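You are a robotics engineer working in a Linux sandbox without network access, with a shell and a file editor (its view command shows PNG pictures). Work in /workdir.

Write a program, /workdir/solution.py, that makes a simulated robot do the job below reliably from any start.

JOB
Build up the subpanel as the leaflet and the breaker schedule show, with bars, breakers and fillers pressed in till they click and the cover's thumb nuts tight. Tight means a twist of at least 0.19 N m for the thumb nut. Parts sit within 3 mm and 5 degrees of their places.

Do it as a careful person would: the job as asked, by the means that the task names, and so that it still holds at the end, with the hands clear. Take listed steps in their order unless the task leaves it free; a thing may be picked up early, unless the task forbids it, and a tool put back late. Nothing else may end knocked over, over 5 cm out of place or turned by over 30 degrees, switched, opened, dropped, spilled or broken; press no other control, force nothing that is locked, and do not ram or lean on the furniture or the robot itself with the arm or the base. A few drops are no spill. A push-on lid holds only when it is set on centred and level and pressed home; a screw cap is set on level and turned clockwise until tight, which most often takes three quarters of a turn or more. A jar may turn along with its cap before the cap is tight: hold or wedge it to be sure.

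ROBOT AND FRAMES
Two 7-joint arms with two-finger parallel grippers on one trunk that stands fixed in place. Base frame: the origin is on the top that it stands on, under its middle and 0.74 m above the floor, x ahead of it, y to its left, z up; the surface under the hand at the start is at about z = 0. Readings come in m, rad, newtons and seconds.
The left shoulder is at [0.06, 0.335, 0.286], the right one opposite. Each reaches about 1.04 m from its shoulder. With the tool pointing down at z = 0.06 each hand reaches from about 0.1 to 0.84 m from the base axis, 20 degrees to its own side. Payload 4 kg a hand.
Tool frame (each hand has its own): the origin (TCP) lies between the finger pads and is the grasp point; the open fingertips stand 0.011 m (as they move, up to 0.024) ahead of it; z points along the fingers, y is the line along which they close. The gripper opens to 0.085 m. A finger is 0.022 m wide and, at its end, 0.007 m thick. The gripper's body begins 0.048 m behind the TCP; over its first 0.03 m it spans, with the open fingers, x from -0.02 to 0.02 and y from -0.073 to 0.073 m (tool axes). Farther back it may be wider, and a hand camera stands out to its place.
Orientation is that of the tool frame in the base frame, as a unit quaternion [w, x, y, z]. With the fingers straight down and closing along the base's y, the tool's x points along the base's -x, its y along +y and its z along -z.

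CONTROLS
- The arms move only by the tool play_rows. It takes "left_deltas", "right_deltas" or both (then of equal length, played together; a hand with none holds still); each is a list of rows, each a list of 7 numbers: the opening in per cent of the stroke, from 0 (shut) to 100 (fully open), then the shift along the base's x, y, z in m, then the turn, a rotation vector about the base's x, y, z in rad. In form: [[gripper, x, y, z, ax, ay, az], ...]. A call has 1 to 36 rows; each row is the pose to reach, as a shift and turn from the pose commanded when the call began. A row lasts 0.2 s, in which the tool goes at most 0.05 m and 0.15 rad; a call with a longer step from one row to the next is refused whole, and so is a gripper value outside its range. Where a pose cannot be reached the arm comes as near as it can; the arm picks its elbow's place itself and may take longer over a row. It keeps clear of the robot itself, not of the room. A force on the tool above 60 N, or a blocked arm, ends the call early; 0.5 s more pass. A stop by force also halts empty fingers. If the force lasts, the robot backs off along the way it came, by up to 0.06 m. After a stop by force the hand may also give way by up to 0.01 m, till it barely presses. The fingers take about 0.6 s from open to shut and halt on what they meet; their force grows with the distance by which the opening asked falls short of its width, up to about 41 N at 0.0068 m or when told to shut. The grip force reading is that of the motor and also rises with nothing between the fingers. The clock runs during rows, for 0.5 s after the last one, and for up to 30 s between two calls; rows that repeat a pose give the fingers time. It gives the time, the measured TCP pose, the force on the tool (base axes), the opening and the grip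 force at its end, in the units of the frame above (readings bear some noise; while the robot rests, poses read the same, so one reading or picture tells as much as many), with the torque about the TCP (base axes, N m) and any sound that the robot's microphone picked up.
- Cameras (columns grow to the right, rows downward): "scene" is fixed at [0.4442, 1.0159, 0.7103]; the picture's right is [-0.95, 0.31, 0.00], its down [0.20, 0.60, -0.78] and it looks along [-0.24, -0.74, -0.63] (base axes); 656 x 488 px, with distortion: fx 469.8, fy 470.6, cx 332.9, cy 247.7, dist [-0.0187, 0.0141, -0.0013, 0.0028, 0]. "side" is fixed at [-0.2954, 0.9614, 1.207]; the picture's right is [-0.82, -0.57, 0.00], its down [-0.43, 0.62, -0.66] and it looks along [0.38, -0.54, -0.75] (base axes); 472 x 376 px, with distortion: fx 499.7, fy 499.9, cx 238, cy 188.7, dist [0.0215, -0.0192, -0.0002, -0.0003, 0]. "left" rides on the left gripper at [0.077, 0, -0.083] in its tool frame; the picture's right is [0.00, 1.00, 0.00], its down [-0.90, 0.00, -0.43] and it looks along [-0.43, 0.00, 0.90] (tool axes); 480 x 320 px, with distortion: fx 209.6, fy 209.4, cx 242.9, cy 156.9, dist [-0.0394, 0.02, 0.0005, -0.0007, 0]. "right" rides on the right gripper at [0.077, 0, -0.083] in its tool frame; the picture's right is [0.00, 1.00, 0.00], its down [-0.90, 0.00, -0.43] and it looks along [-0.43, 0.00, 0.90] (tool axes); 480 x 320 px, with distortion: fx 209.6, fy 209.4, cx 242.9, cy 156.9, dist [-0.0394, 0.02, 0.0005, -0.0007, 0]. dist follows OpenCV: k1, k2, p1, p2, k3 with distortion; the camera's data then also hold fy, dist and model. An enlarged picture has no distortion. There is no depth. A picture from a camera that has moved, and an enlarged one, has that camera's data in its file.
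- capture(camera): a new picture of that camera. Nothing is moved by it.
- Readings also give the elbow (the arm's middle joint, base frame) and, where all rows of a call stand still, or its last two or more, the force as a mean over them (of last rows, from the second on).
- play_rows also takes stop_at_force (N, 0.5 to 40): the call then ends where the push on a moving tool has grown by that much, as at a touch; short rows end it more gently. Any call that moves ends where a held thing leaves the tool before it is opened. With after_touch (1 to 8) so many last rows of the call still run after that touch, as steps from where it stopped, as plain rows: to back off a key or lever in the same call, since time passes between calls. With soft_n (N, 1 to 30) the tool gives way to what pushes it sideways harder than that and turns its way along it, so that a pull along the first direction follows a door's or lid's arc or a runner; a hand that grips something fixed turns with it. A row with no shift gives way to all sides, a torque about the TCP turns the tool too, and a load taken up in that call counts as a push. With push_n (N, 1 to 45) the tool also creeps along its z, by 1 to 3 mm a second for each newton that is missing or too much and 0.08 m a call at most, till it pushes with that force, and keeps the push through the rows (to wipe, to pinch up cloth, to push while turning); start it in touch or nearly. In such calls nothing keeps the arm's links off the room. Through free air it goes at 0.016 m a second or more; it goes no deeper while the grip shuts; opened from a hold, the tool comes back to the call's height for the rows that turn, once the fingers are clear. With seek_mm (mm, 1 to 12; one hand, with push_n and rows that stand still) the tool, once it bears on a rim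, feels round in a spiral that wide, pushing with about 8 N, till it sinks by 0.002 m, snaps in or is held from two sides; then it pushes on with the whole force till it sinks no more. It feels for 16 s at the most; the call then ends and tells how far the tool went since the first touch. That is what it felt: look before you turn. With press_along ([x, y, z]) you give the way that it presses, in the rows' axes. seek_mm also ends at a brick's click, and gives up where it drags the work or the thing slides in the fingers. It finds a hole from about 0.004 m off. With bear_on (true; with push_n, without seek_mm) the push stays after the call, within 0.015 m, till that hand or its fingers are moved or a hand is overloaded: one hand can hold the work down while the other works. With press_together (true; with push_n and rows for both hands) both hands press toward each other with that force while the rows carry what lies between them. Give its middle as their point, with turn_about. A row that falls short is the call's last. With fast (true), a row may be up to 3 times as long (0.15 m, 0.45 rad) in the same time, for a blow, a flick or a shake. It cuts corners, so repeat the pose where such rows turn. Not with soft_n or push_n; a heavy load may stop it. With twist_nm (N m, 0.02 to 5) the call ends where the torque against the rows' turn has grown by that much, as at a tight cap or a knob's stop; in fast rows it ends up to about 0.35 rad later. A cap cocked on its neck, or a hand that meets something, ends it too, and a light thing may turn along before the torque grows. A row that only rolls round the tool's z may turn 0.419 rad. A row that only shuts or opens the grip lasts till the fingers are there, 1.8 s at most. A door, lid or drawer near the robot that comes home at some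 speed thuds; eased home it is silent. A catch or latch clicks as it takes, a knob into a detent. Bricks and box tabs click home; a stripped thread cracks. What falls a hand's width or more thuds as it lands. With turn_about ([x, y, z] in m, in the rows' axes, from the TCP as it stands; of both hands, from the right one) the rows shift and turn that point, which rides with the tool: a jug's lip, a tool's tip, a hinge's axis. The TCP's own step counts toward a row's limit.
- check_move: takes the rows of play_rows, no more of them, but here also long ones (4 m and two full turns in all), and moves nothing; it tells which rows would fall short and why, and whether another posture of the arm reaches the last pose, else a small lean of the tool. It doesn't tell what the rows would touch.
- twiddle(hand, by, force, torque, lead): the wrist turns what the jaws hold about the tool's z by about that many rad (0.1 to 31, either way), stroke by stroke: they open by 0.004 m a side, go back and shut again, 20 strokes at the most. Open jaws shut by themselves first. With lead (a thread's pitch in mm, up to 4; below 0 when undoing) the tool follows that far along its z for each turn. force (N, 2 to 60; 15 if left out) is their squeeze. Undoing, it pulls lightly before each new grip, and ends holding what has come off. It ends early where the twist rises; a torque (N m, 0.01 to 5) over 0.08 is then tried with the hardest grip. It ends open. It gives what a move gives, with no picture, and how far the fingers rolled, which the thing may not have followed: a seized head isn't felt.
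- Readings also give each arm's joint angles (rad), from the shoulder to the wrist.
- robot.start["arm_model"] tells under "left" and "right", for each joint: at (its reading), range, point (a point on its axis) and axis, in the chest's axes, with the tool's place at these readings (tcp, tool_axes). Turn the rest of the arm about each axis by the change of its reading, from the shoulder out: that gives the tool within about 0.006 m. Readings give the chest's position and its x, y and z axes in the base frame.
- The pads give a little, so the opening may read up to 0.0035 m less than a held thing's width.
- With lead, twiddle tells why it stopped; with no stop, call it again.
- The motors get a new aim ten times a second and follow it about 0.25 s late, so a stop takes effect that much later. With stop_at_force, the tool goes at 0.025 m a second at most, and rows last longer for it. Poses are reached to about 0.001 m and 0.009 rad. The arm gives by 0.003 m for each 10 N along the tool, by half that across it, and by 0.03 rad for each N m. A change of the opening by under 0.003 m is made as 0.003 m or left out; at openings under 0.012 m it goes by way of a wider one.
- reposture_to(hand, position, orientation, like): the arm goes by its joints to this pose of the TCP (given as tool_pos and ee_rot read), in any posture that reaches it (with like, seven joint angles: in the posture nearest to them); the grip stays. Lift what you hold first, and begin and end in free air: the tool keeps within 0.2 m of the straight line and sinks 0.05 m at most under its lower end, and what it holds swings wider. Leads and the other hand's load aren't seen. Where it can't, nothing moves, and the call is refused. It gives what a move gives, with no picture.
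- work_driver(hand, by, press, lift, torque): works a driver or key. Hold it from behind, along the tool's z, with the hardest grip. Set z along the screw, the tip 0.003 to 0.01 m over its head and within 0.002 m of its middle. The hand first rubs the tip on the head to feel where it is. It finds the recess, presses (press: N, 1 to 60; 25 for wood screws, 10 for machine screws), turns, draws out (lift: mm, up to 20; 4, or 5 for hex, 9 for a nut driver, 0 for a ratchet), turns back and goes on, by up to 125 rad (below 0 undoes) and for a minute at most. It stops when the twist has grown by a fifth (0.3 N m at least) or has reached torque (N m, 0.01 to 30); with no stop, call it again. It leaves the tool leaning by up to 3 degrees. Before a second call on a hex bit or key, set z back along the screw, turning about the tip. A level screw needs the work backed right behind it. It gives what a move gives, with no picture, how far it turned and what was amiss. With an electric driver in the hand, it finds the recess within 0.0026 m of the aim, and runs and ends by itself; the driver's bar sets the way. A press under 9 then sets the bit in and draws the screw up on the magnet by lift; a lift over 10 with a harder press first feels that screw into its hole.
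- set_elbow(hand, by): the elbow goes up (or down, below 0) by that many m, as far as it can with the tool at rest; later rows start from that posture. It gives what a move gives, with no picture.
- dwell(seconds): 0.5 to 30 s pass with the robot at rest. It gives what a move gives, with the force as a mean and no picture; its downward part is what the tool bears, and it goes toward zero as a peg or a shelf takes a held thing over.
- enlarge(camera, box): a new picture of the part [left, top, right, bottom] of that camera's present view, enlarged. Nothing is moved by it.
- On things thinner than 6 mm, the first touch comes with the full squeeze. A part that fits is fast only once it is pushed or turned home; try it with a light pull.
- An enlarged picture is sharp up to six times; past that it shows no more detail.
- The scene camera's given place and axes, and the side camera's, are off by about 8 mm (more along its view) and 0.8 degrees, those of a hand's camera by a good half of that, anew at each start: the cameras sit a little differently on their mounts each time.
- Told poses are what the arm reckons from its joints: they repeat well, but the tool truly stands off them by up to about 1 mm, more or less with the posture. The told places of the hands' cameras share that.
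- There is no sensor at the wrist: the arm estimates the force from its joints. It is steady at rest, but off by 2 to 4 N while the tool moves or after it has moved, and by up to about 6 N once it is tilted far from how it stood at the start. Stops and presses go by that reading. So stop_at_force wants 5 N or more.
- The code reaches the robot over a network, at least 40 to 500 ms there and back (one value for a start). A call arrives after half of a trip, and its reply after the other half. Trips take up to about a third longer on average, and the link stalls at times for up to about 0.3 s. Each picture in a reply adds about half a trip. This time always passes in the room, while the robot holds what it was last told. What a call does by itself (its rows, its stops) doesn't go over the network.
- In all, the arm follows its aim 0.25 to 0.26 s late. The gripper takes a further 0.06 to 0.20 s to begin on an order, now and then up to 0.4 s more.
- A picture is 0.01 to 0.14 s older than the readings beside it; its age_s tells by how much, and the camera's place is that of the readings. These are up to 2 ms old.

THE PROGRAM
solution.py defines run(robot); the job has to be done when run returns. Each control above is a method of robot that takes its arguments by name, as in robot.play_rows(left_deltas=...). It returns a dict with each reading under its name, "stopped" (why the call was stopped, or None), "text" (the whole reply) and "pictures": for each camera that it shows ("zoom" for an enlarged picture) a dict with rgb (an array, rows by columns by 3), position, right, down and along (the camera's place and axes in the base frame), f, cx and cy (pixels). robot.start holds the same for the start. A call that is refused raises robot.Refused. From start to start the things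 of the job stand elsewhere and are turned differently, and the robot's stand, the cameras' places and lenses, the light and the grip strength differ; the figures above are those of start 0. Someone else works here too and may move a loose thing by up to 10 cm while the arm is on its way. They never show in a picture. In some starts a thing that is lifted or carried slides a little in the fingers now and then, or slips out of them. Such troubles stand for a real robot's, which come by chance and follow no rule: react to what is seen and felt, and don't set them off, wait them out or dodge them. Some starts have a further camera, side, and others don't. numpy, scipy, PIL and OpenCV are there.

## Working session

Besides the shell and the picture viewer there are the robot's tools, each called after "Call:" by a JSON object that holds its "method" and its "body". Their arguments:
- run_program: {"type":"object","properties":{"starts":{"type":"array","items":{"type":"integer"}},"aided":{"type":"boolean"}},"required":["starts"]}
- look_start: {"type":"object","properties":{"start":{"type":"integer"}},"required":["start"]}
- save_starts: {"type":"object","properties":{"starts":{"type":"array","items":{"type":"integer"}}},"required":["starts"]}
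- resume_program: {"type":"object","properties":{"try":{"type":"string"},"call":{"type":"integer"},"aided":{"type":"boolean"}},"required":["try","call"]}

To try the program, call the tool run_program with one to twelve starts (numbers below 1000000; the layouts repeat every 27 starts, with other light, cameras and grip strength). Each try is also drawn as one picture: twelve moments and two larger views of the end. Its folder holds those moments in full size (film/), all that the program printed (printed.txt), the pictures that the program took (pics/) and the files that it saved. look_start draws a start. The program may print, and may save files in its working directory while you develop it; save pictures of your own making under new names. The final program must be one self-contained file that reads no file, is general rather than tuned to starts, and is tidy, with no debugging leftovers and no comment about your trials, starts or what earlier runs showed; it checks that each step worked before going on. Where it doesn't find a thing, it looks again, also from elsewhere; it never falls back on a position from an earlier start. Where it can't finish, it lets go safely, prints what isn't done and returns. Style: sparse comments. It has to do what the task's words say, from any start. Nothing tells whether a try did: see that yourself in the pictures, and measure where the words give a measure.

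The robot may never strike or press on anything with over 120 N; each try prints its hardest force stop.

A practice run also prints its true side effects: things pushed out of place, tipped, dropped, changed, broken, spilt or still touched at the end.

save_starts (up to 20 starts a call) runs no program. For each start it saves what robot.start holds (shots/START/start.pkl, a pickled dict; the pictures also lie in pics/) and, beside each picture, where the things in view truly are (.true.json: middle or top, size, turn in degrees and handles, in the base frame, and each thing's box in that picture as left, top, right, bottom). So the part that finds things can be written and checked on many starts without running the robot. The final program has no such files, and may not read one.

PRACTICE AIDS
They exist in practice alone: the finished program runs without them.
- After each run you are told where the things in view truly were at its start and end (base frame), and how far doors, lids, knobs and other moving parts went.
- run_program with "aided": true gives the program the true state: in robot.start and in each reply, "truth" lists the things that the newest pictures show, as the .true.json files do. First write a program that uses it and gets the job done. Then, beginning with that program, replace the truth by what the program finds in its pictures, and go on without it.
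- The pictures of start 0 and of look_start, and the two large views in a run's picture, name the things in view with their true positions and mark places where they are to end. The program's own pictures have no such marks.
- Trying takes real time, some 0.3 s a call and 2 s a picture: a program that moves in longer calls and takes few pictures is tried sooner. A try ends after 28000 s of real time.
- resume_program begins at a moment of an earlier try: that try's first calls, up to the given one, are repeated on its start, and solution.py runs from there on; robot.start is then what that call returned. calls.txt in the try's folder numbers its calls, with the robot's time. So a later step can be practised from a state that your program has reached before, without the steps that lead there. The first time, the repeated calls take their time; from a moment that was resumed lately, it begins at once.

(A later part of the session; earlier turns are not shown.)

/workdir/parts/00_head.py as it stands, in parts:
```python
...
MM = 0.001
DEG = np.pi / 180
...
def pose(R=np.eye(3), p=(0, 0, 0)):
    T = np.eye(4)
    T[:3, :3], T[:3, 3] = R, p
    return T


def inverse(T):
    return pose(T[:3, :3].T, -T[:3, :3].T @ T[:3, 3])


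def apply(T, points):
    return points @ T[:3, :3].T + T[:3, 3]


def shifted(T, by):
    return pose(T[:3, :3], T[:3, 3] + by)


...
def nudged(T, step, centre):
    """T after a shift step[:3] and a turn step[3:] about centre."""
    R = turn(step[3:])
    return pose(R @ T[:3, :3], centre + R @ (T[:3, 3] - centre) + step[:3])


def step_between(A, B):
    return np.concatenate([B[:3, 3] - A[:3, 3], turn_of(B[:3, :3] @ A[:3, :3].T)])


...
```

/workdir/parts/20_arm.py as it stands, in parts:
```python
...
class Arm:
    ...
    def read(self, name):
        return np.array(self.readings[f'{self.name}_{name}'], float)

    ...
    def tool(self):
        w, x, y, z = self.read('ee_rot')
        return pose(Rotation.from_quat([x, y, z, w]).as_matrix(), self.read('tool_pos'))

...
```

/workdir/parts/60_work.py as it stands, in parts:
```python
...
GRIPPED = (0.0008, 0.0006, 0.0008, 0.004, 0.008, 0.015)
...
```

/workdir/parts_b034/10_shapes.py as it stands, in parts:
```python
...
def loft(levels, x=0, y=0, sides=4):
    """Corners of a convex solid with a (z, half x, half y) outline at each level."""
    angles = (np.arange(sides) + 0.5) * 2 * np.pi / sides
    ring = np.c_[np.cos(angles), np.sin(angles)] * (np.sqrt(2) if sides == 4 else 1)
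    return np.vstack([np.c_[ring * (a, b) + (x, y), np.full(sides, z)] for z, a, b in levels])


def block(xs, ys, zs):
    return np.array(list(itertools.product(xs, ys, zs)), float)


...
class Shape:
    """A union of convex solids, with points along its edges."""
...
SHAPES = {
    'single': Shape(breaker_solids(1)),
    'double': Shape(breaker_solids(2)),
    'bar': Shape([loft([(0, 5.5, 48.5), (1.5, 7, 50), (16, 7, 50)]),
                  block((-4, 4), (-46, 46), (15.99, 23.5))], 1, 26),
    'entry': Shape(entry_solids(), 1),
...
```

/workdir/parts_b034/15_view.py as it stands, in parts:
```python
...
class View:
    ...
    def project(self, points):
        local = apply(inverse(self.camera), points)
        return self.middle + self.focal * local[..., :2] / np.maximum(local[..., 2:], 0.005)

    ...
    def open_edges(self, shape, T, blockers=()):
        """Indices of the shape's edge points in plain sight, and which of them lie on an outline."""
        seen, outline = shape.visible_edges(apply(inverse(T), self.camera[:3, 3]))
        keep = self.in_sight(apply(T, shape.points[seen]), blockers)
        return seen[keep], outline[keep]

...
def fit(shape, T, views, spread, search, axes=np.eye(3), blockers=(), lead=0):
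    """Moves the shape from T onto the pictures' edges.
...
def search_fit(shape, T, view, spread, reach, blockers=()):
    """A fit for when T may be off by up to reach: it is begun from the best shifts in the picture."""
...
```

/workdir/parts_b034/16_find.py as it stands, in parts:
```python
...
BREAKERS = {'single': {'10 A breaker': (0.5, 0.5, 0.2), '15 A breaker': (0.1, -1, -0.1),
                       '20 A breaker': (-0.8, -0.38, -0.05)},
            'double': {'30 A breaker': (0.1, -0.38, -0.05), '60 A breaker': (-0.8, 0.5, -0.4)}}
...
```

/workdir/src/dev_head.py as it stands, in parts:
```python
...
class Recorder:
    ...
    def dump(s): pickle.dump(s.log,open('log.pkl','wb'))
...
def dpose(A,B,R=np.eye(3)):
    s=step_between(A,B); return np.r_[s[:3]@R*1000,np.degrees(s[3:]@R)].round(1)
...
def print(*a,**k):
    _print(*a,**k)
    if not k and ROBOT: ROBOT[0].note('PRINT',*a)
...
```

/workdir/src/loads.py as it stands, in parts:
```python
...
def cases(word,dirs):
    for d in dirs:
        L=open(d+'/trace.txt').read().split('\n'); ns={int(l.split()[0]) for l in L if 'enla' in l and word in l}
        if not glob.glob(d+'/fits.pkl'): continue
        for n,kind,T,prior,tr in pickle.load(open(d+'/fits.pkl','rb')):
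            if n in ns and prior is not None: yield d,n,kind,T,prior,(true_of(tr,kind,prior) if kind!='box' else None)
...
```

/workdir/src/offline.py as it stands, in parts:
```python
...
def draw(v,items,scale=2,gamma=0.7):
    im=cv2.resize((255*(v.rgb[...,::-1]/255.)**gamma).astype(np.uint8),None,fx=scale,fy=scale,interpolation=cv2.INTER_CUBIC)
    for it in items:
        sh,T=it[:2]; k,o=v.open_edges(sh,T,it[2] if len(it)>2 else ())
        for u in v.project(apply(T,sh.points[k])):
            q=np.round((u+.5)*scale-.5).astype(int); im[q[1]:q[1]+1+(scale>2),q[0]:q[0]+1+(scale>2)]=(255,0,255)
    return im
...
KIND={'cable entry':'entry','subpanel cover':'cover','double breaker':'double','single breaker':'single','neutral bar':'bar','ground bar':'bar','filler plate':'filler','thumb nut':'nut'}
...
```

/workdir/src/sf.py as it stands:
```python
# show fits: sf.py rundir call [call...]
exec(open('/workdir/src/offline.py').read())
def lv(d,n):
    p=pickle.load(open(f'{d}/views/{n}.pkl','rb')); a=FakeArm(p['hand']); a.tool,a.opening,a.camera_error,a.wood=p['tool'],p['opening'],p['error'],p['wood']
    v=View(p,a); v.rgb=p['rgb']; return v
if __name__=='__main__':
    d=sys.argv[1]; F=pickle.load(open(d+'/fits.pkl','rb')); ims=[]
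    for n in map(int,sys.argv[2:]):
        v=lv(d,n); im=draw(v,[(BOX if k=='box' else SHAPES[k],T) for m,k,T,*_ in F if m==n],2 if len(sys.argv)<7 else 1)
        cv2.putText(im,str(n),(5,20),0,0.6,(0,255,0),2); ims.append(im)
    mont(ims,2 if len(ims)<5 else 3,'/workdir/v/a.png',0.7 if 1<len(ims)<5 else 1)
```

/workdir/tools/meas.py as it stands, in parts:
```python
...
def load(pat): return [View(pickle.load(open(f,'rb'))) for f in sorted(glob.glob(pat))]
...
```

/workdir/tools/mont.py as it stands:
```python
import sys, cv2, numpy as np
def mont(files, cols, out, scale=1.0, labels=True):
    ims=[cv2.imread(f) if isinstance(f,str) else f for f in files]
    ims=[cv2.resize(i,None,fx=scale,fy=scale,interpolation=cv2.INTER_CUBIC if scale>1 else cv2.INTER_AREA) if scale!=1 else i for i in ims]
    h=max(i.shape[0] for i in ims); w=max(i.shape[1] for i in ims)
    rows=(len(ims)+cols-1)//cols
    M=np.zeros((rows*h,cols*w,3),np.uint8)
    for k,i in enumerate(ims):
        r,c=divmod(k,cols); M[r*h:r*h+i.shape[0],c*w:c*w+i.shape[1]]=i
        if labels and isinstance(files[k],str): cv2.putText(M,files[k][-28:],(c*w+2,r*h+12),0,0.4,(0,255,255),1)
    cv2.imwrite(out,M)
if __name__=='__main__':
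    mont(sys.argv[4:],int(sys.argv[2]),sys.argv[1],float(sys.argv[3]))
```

View /workdir/v/a.png

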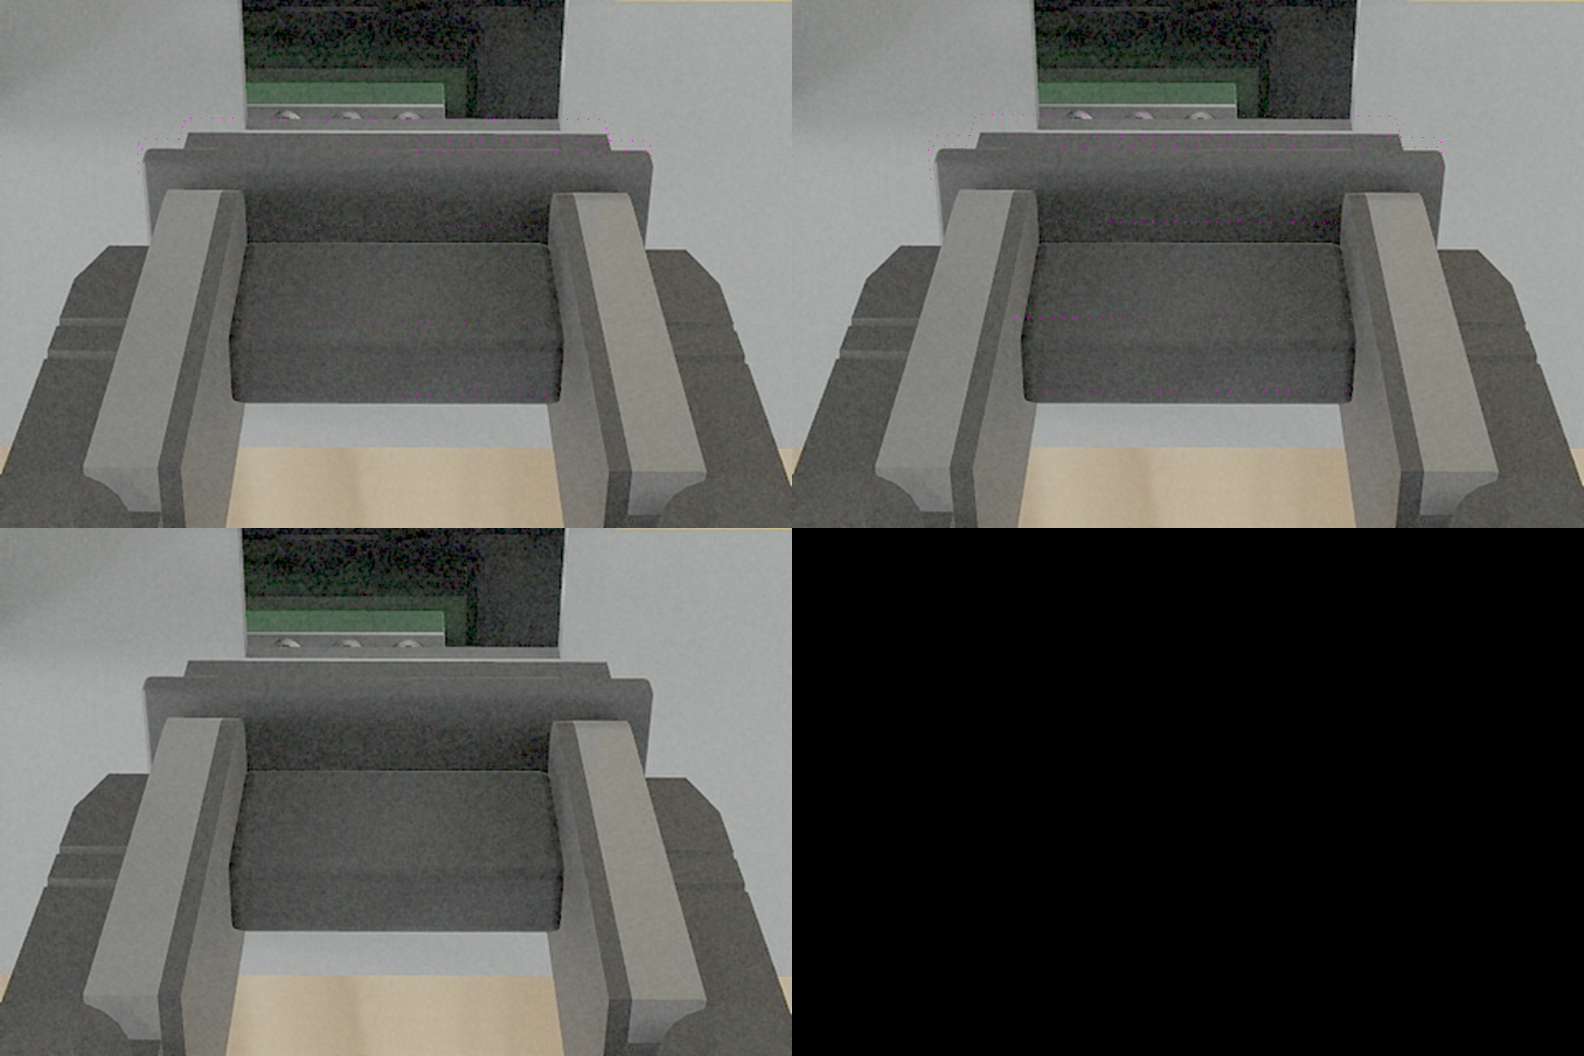

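```bash
cd /workdir && cat > src/t37.py <<'E'
import sys; ds=sys.argv[1:]; sys.argv=sys.argv[:1]
exec(open('/workdir/src/sf.py').read().split("if __name__")[0])
ims=[]; cases=[]
for d in ds:
    if not os.path.exists(d+'/fits.pkl'): continue
    F=pickle.load(open(d+'/fits.pkl','rb')); lines={int(l.split()[0]):l for l in open(d+'/trace.txt') if l[0].isdigit()}
    seen=0
    for n,kind,T,prior,tr in F:
        if kind=='filler' and prior is not None and 'look_at_load<lower' in lines.get(n,'') and '150' not in d:
            v=lv(d,n); sh=SHAPES[kind]; tool=v.tool
            f=fit(sh,prior,[v],GRIPPED,0.0025,tool[:3,:3]); g=search_fit(sh,prior,v,(0.002,)*3+(0.05,)*3,0.004)
            print(d[-8:],n,'lean %.0f'%np.degrees(np.arccos(min(1,-tool[2,2]))),'%.2f %.0f'%(f.support,f.evidence),dpose(prior,f.pose,tool[:3,:3]),'| %.2f %.0f'%(g.support,g.evidence),dpose(prior,g.pose,tool[:3,:3]))
            cases.append((d,n,prior))
pickle.dump(cases,open('/tmp/fillers.pkl','wb'))
E
grep -n "def dpose\|def draw\|def mont" -A8 src/offline.py src/sf.py | head -50; sed -i 's/^ims=\[\]; cases/def dpose(A,B,R=np.eye(3)):\n    s=step_between(A,B); return np.r_[s[:3]@R*1000,np.degrees(s[3:]@R)].round(1)\nimport os\nims=[]; cases/' src/t37.py; OMP_NUM_THREADS=1 timeout 570 python3 src/t37.py runs/03[24]_*
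```

```text
src/offline.py:18:def draw(v,items,scale=2,gamma=0.7):
src/offline.py-19-    im=cv2.resize((255*(v.rgb[...,::-1]/255.)**gamma).astype(np.uint8),None,fx=scale,fy=scale,interpolation=cv2.INTER_CUBIC)
src/offline.py-20-    for it in items:
src/offline.py-21-        sh,T=it[:2]; k,o=v.open_edges(sh,T,it[2] if len(it)>2 else ())
src/offline.py-22-        for u in v.project(apply(T,sh.points[k])):
src/offline.py-23-            q=np.round((u+.5)*scale-.5).astype(int); im[q[1]:q[1]+1+(scale>2),q[0]:q[0]+1+(scale>2)]=(255,0,255)
src/offline.py-24-    return im
src/offline.py-25-def yaw_of(T): return np.degrees(np.arctan2(-T[0,1],T[1,1]))
src/offline.py-26-KIND={'cable entry':'entry','subpanel cover':'cover','double breaker':'double','single breaker':'single','neutral bar':'bar','ground bar':'bar','filler plate':'filler','thumb nut':'nut'}
start111 637 lean 0 0.65 82 [ 0.1 -0.5  1.  -0.  -0.2  0.1] | 0.71 103 [-0.6 -0.4  1.  -1.4 -2.5 -0.4]
start111 675 lean 12 0.47 46 [ 0.3  0.   0.4  0.  -0.1 -0.4] | 0.75 118 [ 0.3  0.   1.2 -0.1  3.4 -0.4]
start115 766 lean 0 0.38 19 [ 0.3  0.2 -0.1 -0.  -0.   0.2] | 0.47 44 [ 0.3  0.3 -0.5  0.5 -1.3  0.2]
start115 787 lean 0 0.58 54 [-1.   0.2 -1.  -0.   0.1  0.1] | 0.50 41 [-1.6  0.2 -0.8 -0.1 -3.2  0.1]
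start121 590 lean 0 0.65 82 [-0.   0.1  0.2  0.  -0.1  0. ] | 0.67 97 [-0.6  0.2  0.3  0.6 -1.6 -0.3]
start121 612 lean 0 0.57 64 [ 0.8 -0.2  0.9 -0.  -0.1  0.1] | 0.65 84 [ 1.2  0.1 -0.4 -0.1 -2.7 -0.1]
start122 635 lean 0 0.36 13 [-0.4 -0.  -0.5 -0.   0.1  0.1] | 0.52 43 [-1.8 -0.2 -0.3 -0.1 -3.4  0.1]
start122 659 lean 0 0.57 69 [ 1.2  0.8  1.   0.  -0.1 -0. ] | 0.57 71 [ 1.2  0.7  0.5  0.3 -1.3 -0. ]
start126 699 lean 0 0.62 81 [-0.2 -0.7  0.8 -0.  -0.3  0.2] | 0.76 116 [-0.6 -0.7  0.7 -1.9 -2.3 -0.5]
start126 719 lean 0 0.66 78 [-0.2 -0.2 -0.4 -0.   0.1  0.1] | 0.74 111 [-1.5 -0.7  1.3 -0.7 -3.  -0.2]
start132 763 lean 0 0.69 93 [-0.1 -0.3 -0.1 -0.   0.1  0.1] | 0.70 102 [-0.  -0.3  0.3 -1.4  1.6 -0.7]
start132 785 lean 0 0.68 98 [-0.8 -0.6 -0.   0.  -0.2 -0.1] | 0.69 97 [-1.3 -1.  -0.  -0.5 -2.1 -0.4]
start133 694 lean 0 0.61 74 [ 1.1  0.2  0.7  0.  -0.1 -0.2] | 0.72 100 [ 1.5 -0.  -0.6  0.3 -2.  -0.3]
start133 714 lean 12 0.72 113 [ 0.9  0.3  1.3 -0.  -0.2 -0. ] | 0.71 111 [ 0.7  0.3  1.6 -0.  -0.4 -0.1]
start136 591 lean 0 0.52 57 [ 0.4  1.   0.7  0.  -0.2  0.1] | 0.65 90 [ 0.4  0.9  0.1  0.4 -1.8  0.5]
start136 611 lean 0 0.43 35 [ 0.1 -1.1  0.7 -0.  -0.1 -0. ] | 0.55 64 [ 0.1 -1.1  0.6 -0.3 -1.2 -0. ]
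start137 702 lean 0 0.40 24 [-0.3  0.1 -0.2  0.  -0.  -0. ] | 0.57 57 [-2.2  0.4 -0.8 -0.2 -3.9 -0.1]
start137 710 lean 0 0.51 49 [ 0.4  0.3  0.4 -0.   0.   0.1] | 0.49 49 [ 2.  -0.9  0.3 -0.1  0.3  0.1]
start137 719 lean 0 0.50 44 [-0.5  0.2 -0.2 -0.  -0.   0. ] | 0.60 74 [-2.2 -0.1  1.7  1.4 -3.6  0.7]
start137 743 lean 0 0.47 36 [-0.6  0.2 -0.3 -0.   0.   0.4] | 0.57 64 [-2.4  0.5  0.6  1.  -3.   1.1]
start137 765 lean 12 0.58 66 [-0.5  0.  -0.5 -0.  -0.   0.2] | 0.63 85 [-1.9  0.5  2.1  0.1 -0.   0.4]
start139 746 lean 0 0.57 69 [-0.   1.2  0.6  0.  -0.1  0.3] | 0.55 62 [-0.4  1.2  0.3  0.2 -1.9  0.5]
start139 769 lean 0 0.49 49 [ 0.9  0.9  0.7 -0.  -0.1  0.1] | 0.48 45 [ 0.8  1.   0.5 -0.2 -1.  -0.1]
start140 912 lean 0 0.24 -14 [ 0.3  0.3  0.2 -0.   0.   0.2] | 0.67 97 [ 1.5 -0.3  2.4 -1.  -2.7 -0.3]
start140 935 lean 12 0.46 42 [ 0.3 -0.2 -0.  -0.  -0.   0.2] | 0.55 64 [-1.1 -0.7  2.3 -1.7 -2.3 -0. ]
start140 943 lean 13 0.45 38 [ 0.1 -0.1 -0.   0.   0.   0. ] | 0.58 71 [-1.1 -0.4  1.8 -1.7 -2.3 -0.6]
start143 727 lean 0 0.58 65 [ 0.4  0.1  0.3 -0.   0.   0.1] | 0.64 79 [-0.1  0.1  0.6 -0.  -2.9  0.2]
start143 753 lean 0 0.54 56 [ 0.5 -0.3  0.5 -0.  -0.2  0.3] | 0.65 90 [ 0.3 -0.3  0.2 -1.2 -2.1 -0.3]
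start144 749 lean 0 0.23 -15 [ 0.1  0.1  0.1 -0.  -0.   0.2] | 0.49 36 [-2.8  0.1 -0.3 -0.1 -3.7  0.1]
start144 769 lean 0 0.43 28 [-0.9 -0.  -0.8 -0.   0.   0.2] | 0.48 41 [-1.7 -0.1 -0.2  1.  -3.1  0.7]
start147 773 lean 0 0.51 49 [-0.2  0.5 -0.4  0.   0.1 -0.2] | 0.65 86 [-1.2  1.   0.5  0.  -3.4 -0.2]
start147 793 lean 12 0.58 73 [-0.  -0.9  0.4 -0.  -0.   0.4] | 0.55 65 [-0.6 -1.1  1.3  0.3 -0.2  0.5]
start155 647 lean 0 0.56 63 [-0.3  0.6 -0.4 -0.   0.  -0. ] | 0.60 73 [-1.5  1.1  1.2  0.1 -1.8 -0.2]
start155 667 lean 0 0.58 65 [-1.1  0.6 -1.1 -0.   0.1  0.1] | 0.62 75 [-2.5  1.1  0.7  0.4 -1.9  0.3]
start155 675 lean 0 0.58 70 [1.  0.8 0.9 0.  0.  0.1] | 0.75 115 [-1.3 -0.   3.9  1.7 -3.3  1.1]
start158 744 lean 0 0.58 65 [ 0.3 -0.4 -0.1 -0.   0.1  0. ] | 0.56 67 [-0.6 -0.6  1.1  0.2 -1.5 -0.2]
start158 787 lean 0 0.44 33 [-0.6 -0.2 -0.4 -0.  -0.   0.1] | 0.58 71 [-2.   0.2  1.1  1.1 -3.3  0.6]
start161 751 lean 12 0.61 75 [ 0.1 -0.3  0.5 -0.   0.1  0.2] | 0.68 97 [ 0.1 -0.4  1.  -0.4  1.7  0.2]
start161 775 lean 0 0.58 63 [ 0.1 -0.3  0.4  0.   0.  -0.3] | 0.63 84 [-0.8 -0.5  0.4 -1.1 -2.4 -0.6]
```

```bash
cd /workdir && cat > src/t38.py <<'E'
import sys; sys.argv=sys.argv[:1]
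exec(open('/workdir/src/sf.py').read().split("if __name__")[0])
cases=pickle.load(open('/tmp/fillers.pkl','rb')); ims=[]
for k in (1,8,23,28):
    d,n,prior=cases[k]; v=lv(d,n); f=fit(SHAPES['filler'],prior,[v],GRIPPED,0.0025,v.tool[:3,:3])
    im=draw(v,[],1.5,0.45); kk,o=v.open_edges(SHAPES['filler'],f.pose)
    for u in v.project(apply(f.pose,SHAPES['filler'].points[kk])): cv2.circle(im,tuple(np.round((u+.5)*1.5-.5).astype(int).tolist()),1,(255,0,255),-1)
    ims.append(im)
mont(ims,2,'/workdir/v/a.png',1)
E
OMP_NUM_THREADS=1 python3 src/t38.py
```

```text
(no output)
```

View /workdir/v/a.png

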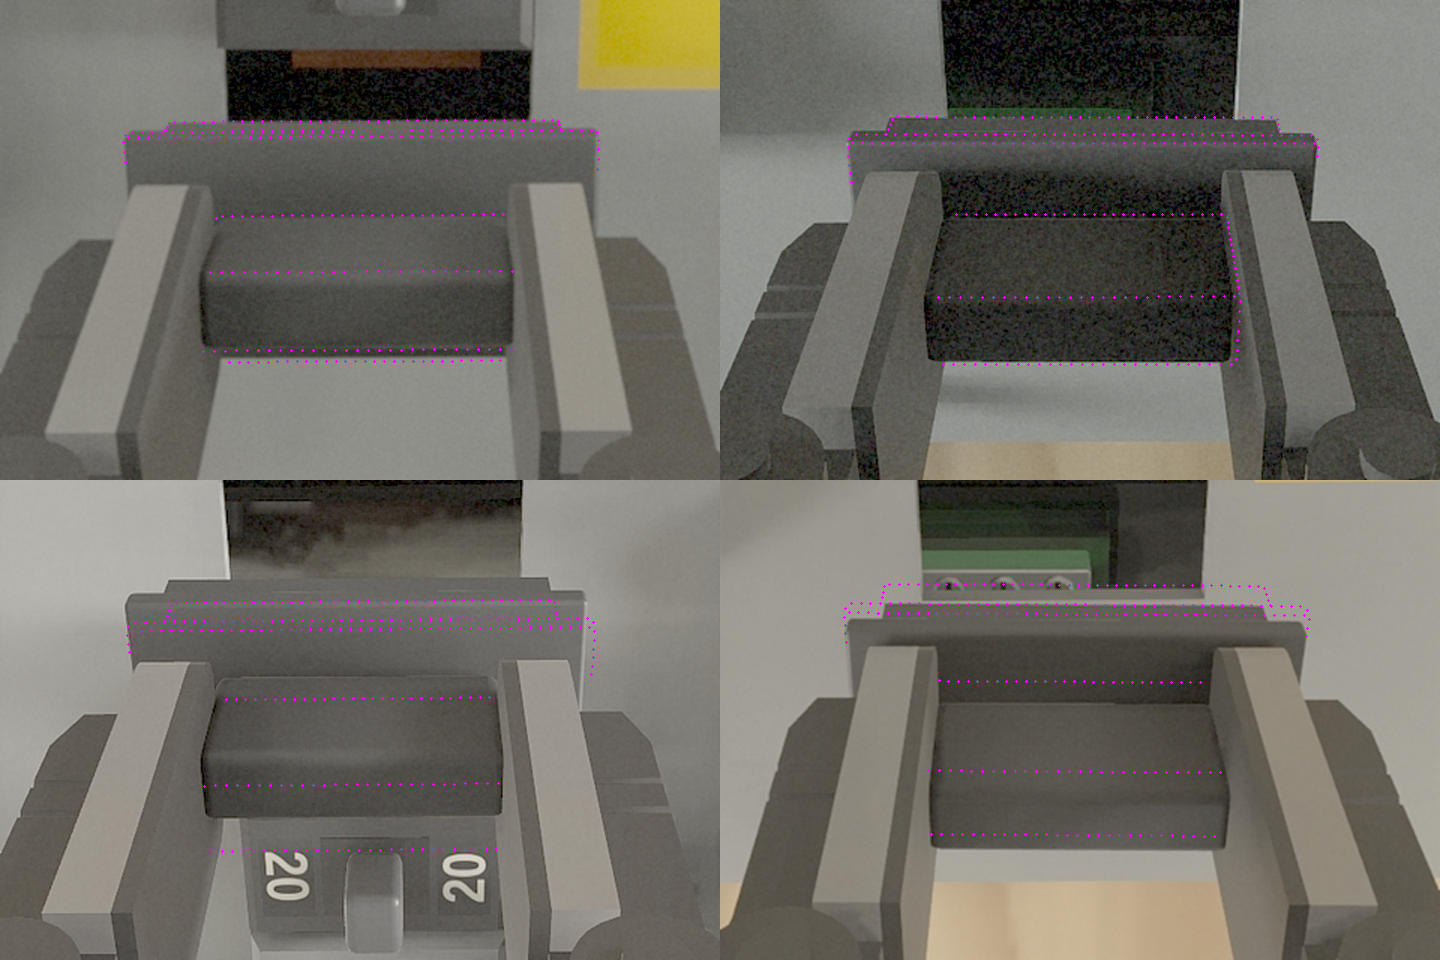

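```bash
cd /workdir && cat > src/t39.py <<'E'
# all in-hand hypotheses, stored with their errors against the truth
import sys; ds=sys.argv[2:]; out=sys.argv[1]; sys.argv=sys.argv[:1]
exec(open('/workdir/src/sf.py').read().split("if __name__")[0])
import os
H=[(0,z,0) for z in (0,1.5,3,4.5,6,7.5,9,10.5,12,-1.5,-3)]+[(x,0,0) for x in (-4,-2,2,4)]
res=[]
for d in ds:
    if not os.path.exists(d+'/fits.pkl'): continue
    F=pickle.load(open(d+'/fits.pkl','rb')); L=open(d+'/trace.txt').read().splitlines(); lines={int(l.split()[0]):l for l in L if l[0].isdigit()}
    for n,kind,T,prior,tr in F:
        if prior is not None and 'look_at_load' in lines.get(n,'') and kind not in('cover','nut'):
            tr=tr['things'] if isinstance(tr,dict) else tr or []
            sh=SHAPES[kind]; c=apply(prior,sh.centre); t=min((t for t in tr if KIND.get(t['name'])==kind),key=lambda t:np.linalg.norm(c-t['centre']),default=None)
            if not t or np.linalg.norm(c-t['centre'])>0.03: continue
            if kind in BREAKERS and 'lower' not in lines[n] and n%3: continue
            v=lv(d,n); tool=v.tool; held=inverse(tool)@prior; r={}
            for h in H+[(0,0,a) for a in (-20,-15,-10,-5,5,10,15,20)]*(kind=='bar'):
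                ch=pose(p=np.array([h[0],0,h[1]])*MM)@nudged(np.eye(4),np.r_[0,0,0,h[2]*DEG*Y],0.018*Z)
                f=fit(sh,tool@ch@held,[v],GRIPPED,0.0025,tool[:3,:3]); r[h]=(f.support,f.evidence,(t['centre']-apply(f.pose,sh.centre))@tool[:3,:3]*1000)
            res.append((d[-8:],n,kind,'lower' in lines[n],(t['centre']-c)@tool[:3,:3]*1000,r))
pickle.dump(res,open(out,'wb'))
E
(OMP_NUM_THREADS=1 timeout 560 python3 src/t39.py /tmp/h1.pkl runs/032_* & OMP_NUM_THREADS=1 timeout 560 python3 src/t39.py /tmp/h2.pkl runs/034_*; wait)
cat > src/t40.py <<'E'
import pickle,numpy as np
np.set_printoptions(precision=1,suppress=True,linewidth=200)
R=pickle.load(open('/tmp/h1.pkl','rb'))+pickle.load(open('/tmp/h2.pkl','rb'))
def pick(r,hs,a=1.1,b=10):
    hs=[h for h in hs if h in r]; best=max(hs,key=lambda h:r[h][1]); return best if r[best][1]>a*r[(0,0,0)][1]+b else (0,0,0)
Zs=lambda *z:[(0,a,0) for a in z]; Xs=lambda *x:[(a,0,0) for a in x]; P=[(0,0,a) for a in (-15,-10,-5,5,10,15)]
sets={'none':Zs(0),'old':Zs(0,3,6,9,12,-3)+Xs(-4,4)+P,'no-3':Zs(0,3,6,9,12)+Xs(-4,4)+P,'fine':Zs(0,1.5,3,4.5,6,7.5,9,10.5,12)+Xs(-4,-2,2,4)+P,'fine-1.5':Zs(0,1.5,3,4.5,6,7.5,9,10.5,12,-1.5)+Xs(-4,-2,2,4)+P,
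 'fine3':Zs(0,3,4.5,6,7.5,9,10.5,12)+Xs(-4,-2,2,4)+P,'fine3x2':Zs(0,3,4.5,6,7.5,9,10.5,12)+Xs(-2,2)+P}
for kind in ('filler','bar','single','double','entry'):
    S=[x for x in R if x[2]==kind]; print(kind,len(S))
    for name,hs in sets.items():
        E=np.array([x[5][pick(x[5],hs)][2] for x in S]); sup=np.array([x[5][pick(x[5],hs)][0] for x in S])
        print('  %-9s'%name,'mean',E.mean(0),'sd',E.std(0),'n|x|>2:',(abs(E[:,0])>2).sum(),'n|z|>2:',(abs(E[:,2])>2).sum(),'max',abs(E).max(0),'sup<.4:',(sup<0.4).sum(),'%.2f'%sup.mean())
E
python3 src/t40.py
```

```text
filler 65
  none      mean [-0.  -0.2  0.3] sd [1.2 0.8 1.7] n|x|>2: 3 n|z|>2: 14 max [7.  2.4 7.1] sup<.4: 8 0.53
  old       mean [ 0.1 -0.1 -0. ] sd [1.1 0.7 1.8] n|x|>2: 4 n|z|>2: 17 max [5.5 2.4 5.9] sup<.4: 3 0.56
  no-3      mean [ 0.2 -0.2 -0.3] sd [1.2 0.7 1.6] n|x|>2: 6 n|z|>2: 16 max [5.5 2.4 5.9] sup<.4: 4 0.56
  fine      mean [ 0.3 -0.2 -0.3] sd [1.1 0.8 1.6] n|x|>2: 5 n|z|>2: 14 max [5.5 2.4 5.9] sup<.4: 2 0.57
  fine-1.5  mean [ 0.3 -0.2 -0.3] sd [1.1 0.8 1.6] n|x|>2: 5 n|z|>2: 14 max [5.5 2.4 5.9] sup<.4: 2 0.57
  fine3     mean [ 0.3 -0.2 -0.3] sd [1.1 0.8 1.6] n|x|>2: 5 n|z|>2: 13 max [5.5 2.4 5.9] sup<.4: 2 0.57
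  fine3x2   mean [ 0.3 -0.2 -0.3] sd [1.1 0.8 1.6] n|x|>2: 5 n|z|>2: 13 max [5.5 2.4 5.9] sup<.4: 2 0.57
bar 92
  none      mean [-0.1  0.1  0.5] sd [1.  0.8 1. ] n|x|>2: 3 n|z|>2: 3 max [4.2 2.1 6.9] sup<.4: 0 0.78
  old       mean [-0.1  0.1  0.4] sd [1.  0.8 0.9] n|x|>2: 2 n|z|>2: 4 max [4.2 2.1 2.9] sup<.4: 0 0.81
  no-3      mean [-0.1  0.1  0.3] sd [1.  0.8 1. ] n|x|>2: 2 n|z|>2: 5 max [4.2 2.1 2.9] sup<.4: 0 0.81
  fine      mean [-0.2  0.1  0.3] sd [0.9 0.8 1. ] n|x|>2: 2 n|z|>2: 5 max [4.1 2.1 3.9] sup<.4: 0 0.81
  fine-1.5  mean [-0.2  0.1  0.3] sd [0.9 0.8 1. ] n|x|>2: 2 n|z|>2: 5 max [4.1 2.1 3.9] sup<.4: 0 0.81
  fine3     mean [-0.2  0.1  0.3] sd [0.9 0.8 1. ] n|x|>2: 2 n|z|>2: 5 max [4.1 2.1 3.9] sup<.4: 0 0.81
  fine3x2   mean [-0.2  0.1  0.3] sd [1.  0.8 1. ] n|x|>2: 2 n|z|>2: 5 max [4.1 2.1 3.9] sup<.4: 0 0.81
single 162
  none      mean [0.1 0.2 0.1] sd [0.9 0.8 1.4] n|x|>2: 4 n|z|>2: 5 max [4.6 1.9 9.1] sup<.4: 3 0.72
  old       mean [ 0.2  0.2 -0.1] sd [0.9 0.8 0.8] n|x|>2: 3 n|z|>2: 5 max [3.7 1.9 2.9] sup<.4: 2 0.73
  no-3      mean [ 0.2  0.2 -0.2] sd [0.8 0.8 0.8] n|x|>2: 2 n|z|>2: 4 max [3.7 1.9 2.7] sup<.4: 2 0.73
  fine      mean [ 0.2  0.2 -0.2] sd [0.8 0.8 0.8] n|x|>2: 2 n|z|>2: 3 max [3.3 1.9 2.6] sup<.4: 2 0.74
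  fine-1.5  mean [ 0.2  0.2 -0.2] sd [0.8 0.8 0.8] n|x|>2: 2 n|z|>2: 3 max [3.3 1.9 2.6] sup<.4: 2 0.74
  fine3     mean [ 0.2  0.2 -0.2] sd [0.8 0.8 0.8] n|x|>2: 2 n|z|>2: 3 max [3.3 1.9 2.6] sup<.4: 2 0.74
  fine3x2   mean [ 0.2  0.2 -0.2] sd [0.8 0.8 0.8] n|x|>2: 2 n|z|>2: 3 max [3.3 1.9 2.6] sup<.4: 2 0.74
double 50
  none      mean [0.  0.3 0. ] sd [0.8 0.8 0.9] n|x|>2: 1 n|z|>2: 1 max [2.9 1.9 4.2] sup<.4: 0 0.74
  old       mean [ 0.1  0.3 -0.2] sd [0.9 0.8 0.8] n|x|>2: 1 n|z|>2: 1 max [3.4 1.9 2.6] sup<.4: 0 0.76
  no-3      mean [ 0.1  0.3 -0.2] sd [0.9 0.8 0.8] n|x|>2: 1 n|z|>2: 1 max [3.4 1.9 2. ] sup<.4: 0 0.75
  fine      mean [ 0.1  0.3 -0.2] sd [0.8 0.8 1. ] n|x|>2: 0 n|z|>2: 3 max [1.8 1.9 4.3] sup<.4: 0 0.75
  fine-1.5  mean [ 0.1  0.3 -0.2] sd [0.8 0.8 1. ] n|x|>2: 0 n|z|>2: 3 max [1.8 1.9 4.3] sup<.4: 0 0.76
  fine3     mean [ 0.1  0.3 -0.2] sd [0.8 0.8 1. ] n|x|>2: 0 n|z|>2: 3 max [1.8 1.9 4.3] sup<.4: 0 0.75
  fine3x2   mean [ 0.1  0.3 -0.3] sd [0.8 0.8 1. ] n|x|>2: 0 n|z|>2: 2 max [1.8 1.9 4.3] sup<.4: 0 0.75
entry 57
  none      mean [ 0.1 -0.1  0.2] sd [0.5 0.8 1.1] n|x|>2: 0 n|z|>2: 3 max [1.2 1.9 5.2] sup<.4: 0 0.82
  old       mean [ 0.1 -0.1 -0.1] sd [0.5 0.8 0.8] n|x|>2: 0 n|z|>2: 2 max [1.2 1.9 2.2] sup<.4: 0 0.83
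  no-3      mean [ 0.1 -0.1 -0.1] sd [0.5 0.8 0.8] n|x|>2: 0 n|z|>2: 2 max [1.2 1.9 2.2] sup<.4: 0 0.83
  fine      mean [ 0.1 -0.1 -0.1] sd [0.6 0.8 0.8] n|x|>2: 0 n|z|>2: 3 max [1.9 1.9 2.3] sup<.4: 0 0.83
  fine-1.5  mean [ 0.1 -0.1 -0.1] sd [0.6 0.8 0.8] n|x|>2: 0 n|z|>2: 3 max [1.9 1.9 2.3] sup<.4: 0 0.83
  fine3     mean [ 0.1 -0.1 -0.1] sd [0.6 0.8 0.8] n|x|>2: 0 n|z|>2: 3 max [1.9 1.9 2.3] sup<.4: 0 0.83
  fine3x2   mean [ 0.1 -0.1 -0.1] sd [0.6 0.8 0.8] n|x|>2: 0 n|z|>2: 3 max [1.9 1.9 2.3] sup<.4: 0 0.83
```

```bash
cd /workdir && cat >> src/t40.py <<'E'
for x in R:
    if x[2]=='filler':
        h=pick(x[5],sets['fine3']); print(x[0],x[1],'L' if x[3] else ' ','prior',x[4],'nominal %.2f %.0f'%x[5][(0,0,0)][:2],x[5][(0,0,0)][2],h,'%.2f %.0f'%x[5][h][:2],x[5][h][2])
E
python3 src/t40.py | tail -65
```

```text
start111 637 L prior [-0.4  0.9 -0.3] nominal 0.65 82 [-0.5  1.4 -1.4] (0, 0, 0) 0.65 82 [-0.5  1.4 -1.4]
start111 659   prior [ 0.6 -0.8 -0.4] nominal 0.88 144 [-0.4 -1.4 -0.8] (0, 0, 0) 0.88 144 [-0.4 -1.4 -0.8]
start111 675 L prior [-0.7 -0.2  0.5] nominal 0.47 46 [-1.  -0.2  0. ] (-2, 0, 0) 0.60 78 [-0.5 -0.1 -0.9]
start115 766 L prior [ 1.2 -0.2 -1.2] nominal 0.38 19 [ 0.8 -0.4 -1.1] (2, 0, 0) 0.44 32 [ 0.3 -0.4 -0.4]
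start115 787 L prior [-0.3  0.1 -0.7] nominal 0.58 54 [ 0.8 -0.1  0.3] (0, 0, 0) 0.58 54 [ 0.8 -0.1  0.3]
start121 590 L prior [ 0.  -0.9  0.1] nominal 0.65 82 [ 0.1 -1.  -0.1] (0, 0, 0) 0.65 82 [ 0.1 -1.  -0.1]
start121 612 L prior [ 1.7 -0.7 -0.5] nominal 0.57 64 [ 0.8 -0.5 -1.5] (0, 0, 0) 0.57 64 [ 0.8 -0.5 -1.5]
start122 620   prior [ 1.6 -0.1  0.1] nominal 0.80 117 [-0.3 -1.5 -0.3] (0, 0, 0) 0.80 117 [-0.3 -1.5 -0.3]
start122 635 L prior [-1.7 -0.   0.4] nominal 0.36 13 [-1.3  0.   0.9] (-4, 0, 0) 0.51 40 [ 0.7 -0.1 -1.1]
start122 659 L prior [ 1.  -0.2 -0.3] nominal 0.57 69 [-0.2 -1.  -1.3] (0, 0, 0) 0.57 69 [-0.2 -1.  -1.3]
start126 699 L prior [-0.  -0.5  0.6] nominal 0.62 81 [ 0.1  0.2 -0.2] (0, 3, 0) 0.70 102 [ 1.  -0.  -1.8]
start126 719 L prior [-0.5 -0.2  0.3] nominal 0.66 78 [-0.2  0.1  0.7] (0, 0, 0) 0.66 78 [-0.2  0.1  0.7]
start132 763 L prior [ 0.5  0.3 -0.5] nominal 0.69 93 [ 0.6  0.6 -0.4] (0, 0, 0) 0.69 93 [ 0.6  0.6 -0.4]
start132 785 L prior [-0.4  0.2 -0.3] nominal 0.68 98 [ 0.3  0.8 -0.3] (0, 0, 0) 0.68 98 [ 0.3  0.8 -0.3]
start133 694 L prior [ 1.7 -0.1 -0.6] nominal 0.61 74 [ 0.6 -0.3 -1.3] (0, 0, 0) 0.61 74 [ 0.6 -0.3 -1.3]
start133 714 L prior [ 0.7 -0.5 -0.4] nominal 0.72 113 [-0.2 -0.8 -1.8] (0, 0, 0) 0.72 113 [-0.2 -0.8 -1.8]
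start136 591 L prior [ 0.6 -0.6 -0.4] nominal 0.52 57 [ 0.1 -1.5 -1.1] (2, 0, 0) 0.64 88 [-0.3 -1.5 -0.6]
start136 611 L prior [ 1.7  0.9 -0.3] nominal 0.43 35 [ 1.5  2.  -1. ] (2, 0, 0) 0.55 66 [0.6 1.6 0.7]
start137 702 L prior [-1.2  0.4 -1.6] nominal 0.40 24 [-1.   0.3 -1.5] (-2, 0, 0) 0.51 45 [ 0.7  0.1 -1.2]
start137 710 L prior [-0.5 -0.3  2.8] nominal 0.51 49 [-0.8 -0.6  2.4] (0, 0, 0) 0.51 49 [-0.8 -0.6  2.4]
start137 719 L prior [-0.4 -0.5  0.7] nominal 0.50 44 [ 0.1 -0.7  0.9] (0, 0, 0) 0.50 44 [ 0.1 -0.7  0.9]
start137 728   prior [-0.2 -0.1  0.5] nominal 0.67 87 [-1.6  0.3  0. ] (0, 0, 0) 0.67 87 [-1.6  0.3  0. ]
start137 743 L prior [-0.9  0.2 -0.4] nominal 0.47 36 [-0.3  0.1 -0.1] (0, 0, 0) 0.47 36 [-0.3  0.1 -0.1]
start137 765 L prior [-0.4 -0.2  0.1] nominal 0.58 66 [ 0.1 -0.2  0.6] (0, 0, 0) 0.58 66 [ 0.1 -0.2  0.6]
start139 746 L prior [-0.3  1.1  0.1] nominal 0.57 69 [-0.3 -0.  -0.5] (0, 0, 0) 0.57 69 [-0.3 -0.  -0.5]
start139 769 L prior [0.5 0.6 0. ] nominal 0.49 49 [-0.4 -0.3 -0.7] (0, 0, 0) 0.49 49 [-0.4 -0.3 -0.7]
start140 897   prior [ 0.9 -0.8  0.5] nominal 0.83 132 [-0.5 -0.3  0.3] (0, 0, 0) 0.83 132 [-0.5 -0.3  0.3]
start140 912 L prior [ 1.6 -0.3  3. ] nominal 0.24 -14 [ 1.3 -0.5  2.7] (0, 7.5, 0) 0.61 75 [ 2.8 -0.4 -4. ]
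start140 935 L prior [-1.2  0.3  3. ] nominal 0.46 42 [-1.5  0.6  3. ] (0, 4.5, 0) 0.53 60 [ 0.3  1.4 -0.7]
start140 943 L prior [-1.4  1.1  3.3] nominal 0.45 38 [-1.5  1.2  3.4] (0, 4.5, 0) 0.55 65 [ 0.2  2.  -0. ]
start143 727 L prior [ 0.5  0.5 -0.4] nominal 0.58 65 [ 0.   0.4 -0.7] (0, 0, 0) 0.58 65 [ 0.   0.4 -0.7]
start143 753 L prior [ 0.1 -0.2 -0.9] nominal 0.54 56 [-0.4  0.1 -1.3] (0, 0, 0) 0.54 56 [-0.4  0.1 -1.3]
start144 749 L prior [-1.7 -0.3 -1. ] nominal 0.23 -15 [-1.8 -0.3 -1.2] (-2, 0, 0) 0.55 48 [ 0.4 -0.3 -0.6]
start144 769 L prior [-0.9 -0.1 -0.5] nominal 0.43 28 [ 0.  -0.1  0.3] (0, 0, 0) 0.43 28 [ 0.  -0.1  0.3]
start147 758   prior [1.9 0.2 1.7] nominal 0.66 63 [-0.2 -0.2 -0.2] (0, 0, 0) 0.66 63 [-0.2 -0.2 -0.2]
start147 773 L prior [-0.2  0.6 -0.3] nominal 0.51 49 [0.  0.1 0.1] (0, 3, 0) 0.58 68 [ 1.5 -0.6 -2.3]
start147 793 L prior [-0.3  0.1 -0.6] nominal 0.58 73 [-0.3  1.  -1. ] (0, 0, 0) 0.58 73 [-0.3  1.  -1. ]
start150 650 L prior [-0.2 -0.1  0.1] nominal 0.48 41 [ 0.7 -0.4  1.1] (-2, 0, 0) 0.55 55 [ 1.5 -1.3 -0.1]
start150 657 L prior [-0.6 -0.5  2.1] nominal 0.51 43 [-0.  -0.3  2.1] (0, 0, 0) 0.51 43 [-0.  -0.3  2.1]
start150 666 L prior [-0.9  0.6  2.7] nominal 0.52 42 [-0.5  0.2  2.9] (0, 0, 0) 0.52 42 [-0.5  0.2  2.9]
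start150 675   prior [-0.8 -0.9  2.2] nominal 0.53 55 [-2.1 -0.7  1. ] (0, 0, 0) 0.53 55 [-2.1 -0.7  1. ]
start150 690 L prior [-0.   0.5  0. ] nominal 0.29 -2 [-0.4  0.3  1. ] (-2, 0, 0) 0.46 38 [ 1.7 -0.1  0.1]
start150 698 L prior [-0.8 -0.3  2.3] nominal 0.48 38 [-0.6 -0.1  2.3] (0, 0, 0) 0.48 38 [-0.6 -0.1  2.3]
start150 707 L prior [-1.9  1.3  3.1] nominal 0.38 20 [-1.8  1.   3.1] (0, 0, 0) 0.38 20 [-1.8  1.   3.1]
start150 715   prior [ 6.5 -1.2  6.8] nominal 0.09 -53 [ 7.  -1.1  7.1] (0, 12, 0) 0.15 -43 [ 5.5 -1.1 -5.9]
start150 729 L prior [-0.9  0.3 -0.3] nominal 0.32 5 [-0.1 -0.2  0.2] (-2, 0, 0) 0.47 37 [ 1.  -0.2  0.1]
start150 736 L prior [-0.9  0.3  2.2] nominal 0.53 45 [-0.6  0.3  2. ] (0, 0, 0) 0.53 45 [-0.6  0.3  2. ]
start150 744 L prior [-0.2  0.1  1.6] nominal 0.49 41 [-0.5  0.2  1.3] (0, 0, 0) 0.49 41 [-0.5  0.2  1.3]
start150 752   prior [-0.  -0.8  1.3] nominal 0.50 52 [-1.1 -1.1  0.6] (0, 0, 0) 0.50 52 [-1.1 -1.1  0.6]
start150 767 L prior [ 0.1  0.5 -0.3] nominal 0.47 40 [1.4 0.  1. ] (0, 0, 0) 0.47 40 [1.4 0.  1. ]
start150 774 L prior [ 1.4 -0.5  0.4] nominal 0.45 36 [ 1.2 -0.6  0.1] (0, 3, 0) 0.55 58 [ 2.9 -0.9 -2.6]
start150 782 L prior [ 1.9 -0.8 -3. ] nominal 0.58 60 [ 2.4 -0.7 -2.9] (0, 0, 0) 0.58 60 [ 2.4 -0.7 -2.9]
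start150 790   prior [ 2.3 -2.6 -2.7] nominal 0.55 65 [ 1.  -2.4 -3.4] (0, 0, 0) 0.55 65 [ 1.  -2.4 -3.4]
start150 805 L prior [-0.9  0.2  0. ] nominal 0.51 44 [0.3 0.1 0.9] (0, 0, 0) 0.51 44 [0.3 0.1 0.9]
start150 812 L prior [ 0.3 -0.4  0.2] nominal 0.53 45 [ 0.4 -0.5  0.5] (0, 0, 0) 0.53 45 [ 0.4 -0.5  0.5]
start150 820 L prior [0.3 0.1 0.3] nominal 0.50 42 [ 0.3 -0.1  0.6] (0, 0, 0) 0.50 42 [ 0.3 -0.1  0.6]
start150 828   prior [ 0.7 -1.5  0.8] nominal 0.55 59 [-0.5 -1.5  0. ] (0, 0, 0) 0.55 59 [-0.5 -1.5  0. ]
start155 647 L prior [ 0.8  0.3 -0.4] nominal 0.56 63 [ 1.1 -0.3 -0.1] (0, 0, 0) 0.56 63 [ 1.1 -0.3 -0.1]
start155 667 L prior [-0.8 -0.  -1. ] nominal 0.58 65 [ 0.4 -0.7  0. ] (0, 0, 0) 0.58 65 [ 0.4 -0.7  0. ]
start155 675 L prior [-0.1 -0.7  3.4] nominal 0.58 70 [-1.1 -1.6  2.6] (0, 6, 0) 0.71 104 [ 1.2 -1.1 -1.9]
start158 744 L prior [ 0.3  0.1 -0.3] nominal 0.58 65 [ 0.1  0.5 -0.3] (0, 0, 0) 0.58 65 [ 0.1  0.5 -0.3]
start158 769   prior [-0.9  0.3 -0.4] nominal 0.71 88 [ 0.2  0.9 -0.1] (0, 0, 0) 0.71 88 [ 0.2  0.9 -0.1]
start158 787 L prior [-1.7 -0.   2. ] nominal 0.44 33 [-1.   0.2  2.3] (0, 0, 0) 0.44 33 [-1.   0.2  2.3]
start161 751 L prior [ 0.4  0.2 -1. ] nominal 0.61 75 [ 0.3  0.5 -1.5] (0, 0, 0) 0.61 75 [ 0.3  0.5 -1.5]
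start161 775 L prior [-0.1 -0.3 -0.3] nominal 0.58 63 [-0.2  0.1 -0.7] (0, 0, 0) 0.58 63 [-0.2  0.1 -0.7]
```

```bash
cd /workdir && cat > src/t41.py <<'E'
import sys; sys.argv=sys.argv[:1]
exec(open('/workdir/src/sf.py').read().split("if __name__")[0])
R=pickle.load(open('/tmp/h1.pkl','rb'))+pickle.load(open('/tmp/h2.pkl','rb')); import glob
cases=[]
for x in R:
    if x[2]=='filler' and abs(x[4][2])<1.7 and not ('150' in x[0] and x[1]>660):
        d=[g for g in glob.glob('runs/03[24]_*') if g.endswith(x[0])][0]; F=[f for f in pickle.load(open(d+'/fits.pkl','rb')) if f[0]==x[1]][0]; v=lv(d,x[1])
        cases.append((v,shifted(F[3],v.tool[:3,0]*x[4][0]*MM*0.8)))
print(len(cases))
P=dict(bx=12,by=20.3,ch=2,z0=6.5,z1=8.3,fx=12.3,fy=23.8,hx=3.9,hy=14.8,ht=22.7)
def make(p): return Shape([loft([(0,p['bx']-p['ch'],p['by']-p['ch']),(p['ch'],p['bx'],p['by']),(p['z0']+.01,p['bx'],p['by'])]),block((-p['fx'],p['fx']),(-p['fy'],p['fy']),(p['z0'],p['z1'])),block((-p['hx'],p['hx']),(-p['hy'],p['hy']),(p['z1']-.01,p['ht']))],1)
def score(p):
    sh=make(p); fs=[fit(sh,T,[v],(0.0008,0.0006,0.0004,0.004,0.008,0.015),0.0025,v.tool[:3,:3]) for v,T in cases]
    return np.mean([f.support for f in fs]),np.mean([step_between(T,f.pose)[:3]@v.tool[:3,:3] for f,(v,T) in zip(fs,cases)],0)*1000
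best,sh=score(P); print(best,sh); t=time.time()
for step in (0.4,0.4,0.2):
    for k in ('ht','hx','fy','by','z1','z0','fx','bx','hy','ch'):
        for s in (-1,1):
            moved=False
            while time.time()-t<500:
                q=dict(P); q[k]=round(q[k]+s*step,2); sc,sh=score(q)
                if sc>best+0.003: best,P,moved=sc,q,True; print(k,q[k],'%.3f'%sc,sh,flush=True)
                else: break
            if moved: break
print(P,best)
E
OMP_NUM_THREADS=1 timeout 570 python3 src/t41.py
```

```text
39
0.5802920830541726 [-0.01  0.07 -0.01]
ht 22.3 0.599 [-0.1   0.08  0.03]
ht 21.9 0.629 [-0.11  0.07 -0.07]
z1 8.7 0.651 [-0.03  0.06 -0.02]
z0 6.1 0.680 [-0.03  0.06 -0.03]
z0 5.7 0.699 [-0.06  0.06 -0.02]
bx 12.4 0.713 [-0.21  0.07  0.06]
hy 14.4 0.746 [-0.22  0.05  0.06]
ch 2.4 0.799 [-0.18  0.05  0.05]
fy 23.6 0.807 [-0.14  0.05  0.  ]
{'bx': 12.4, 'by': 20.3, 'ch': 2.4, 'z0': 5.7, 'z1': 8.7, 'fx': 12.3, 'fy': 23.6, 'hx': 3.9, 'hy': 14.4, 'ht': 21.9} 0.8066431133831128
```

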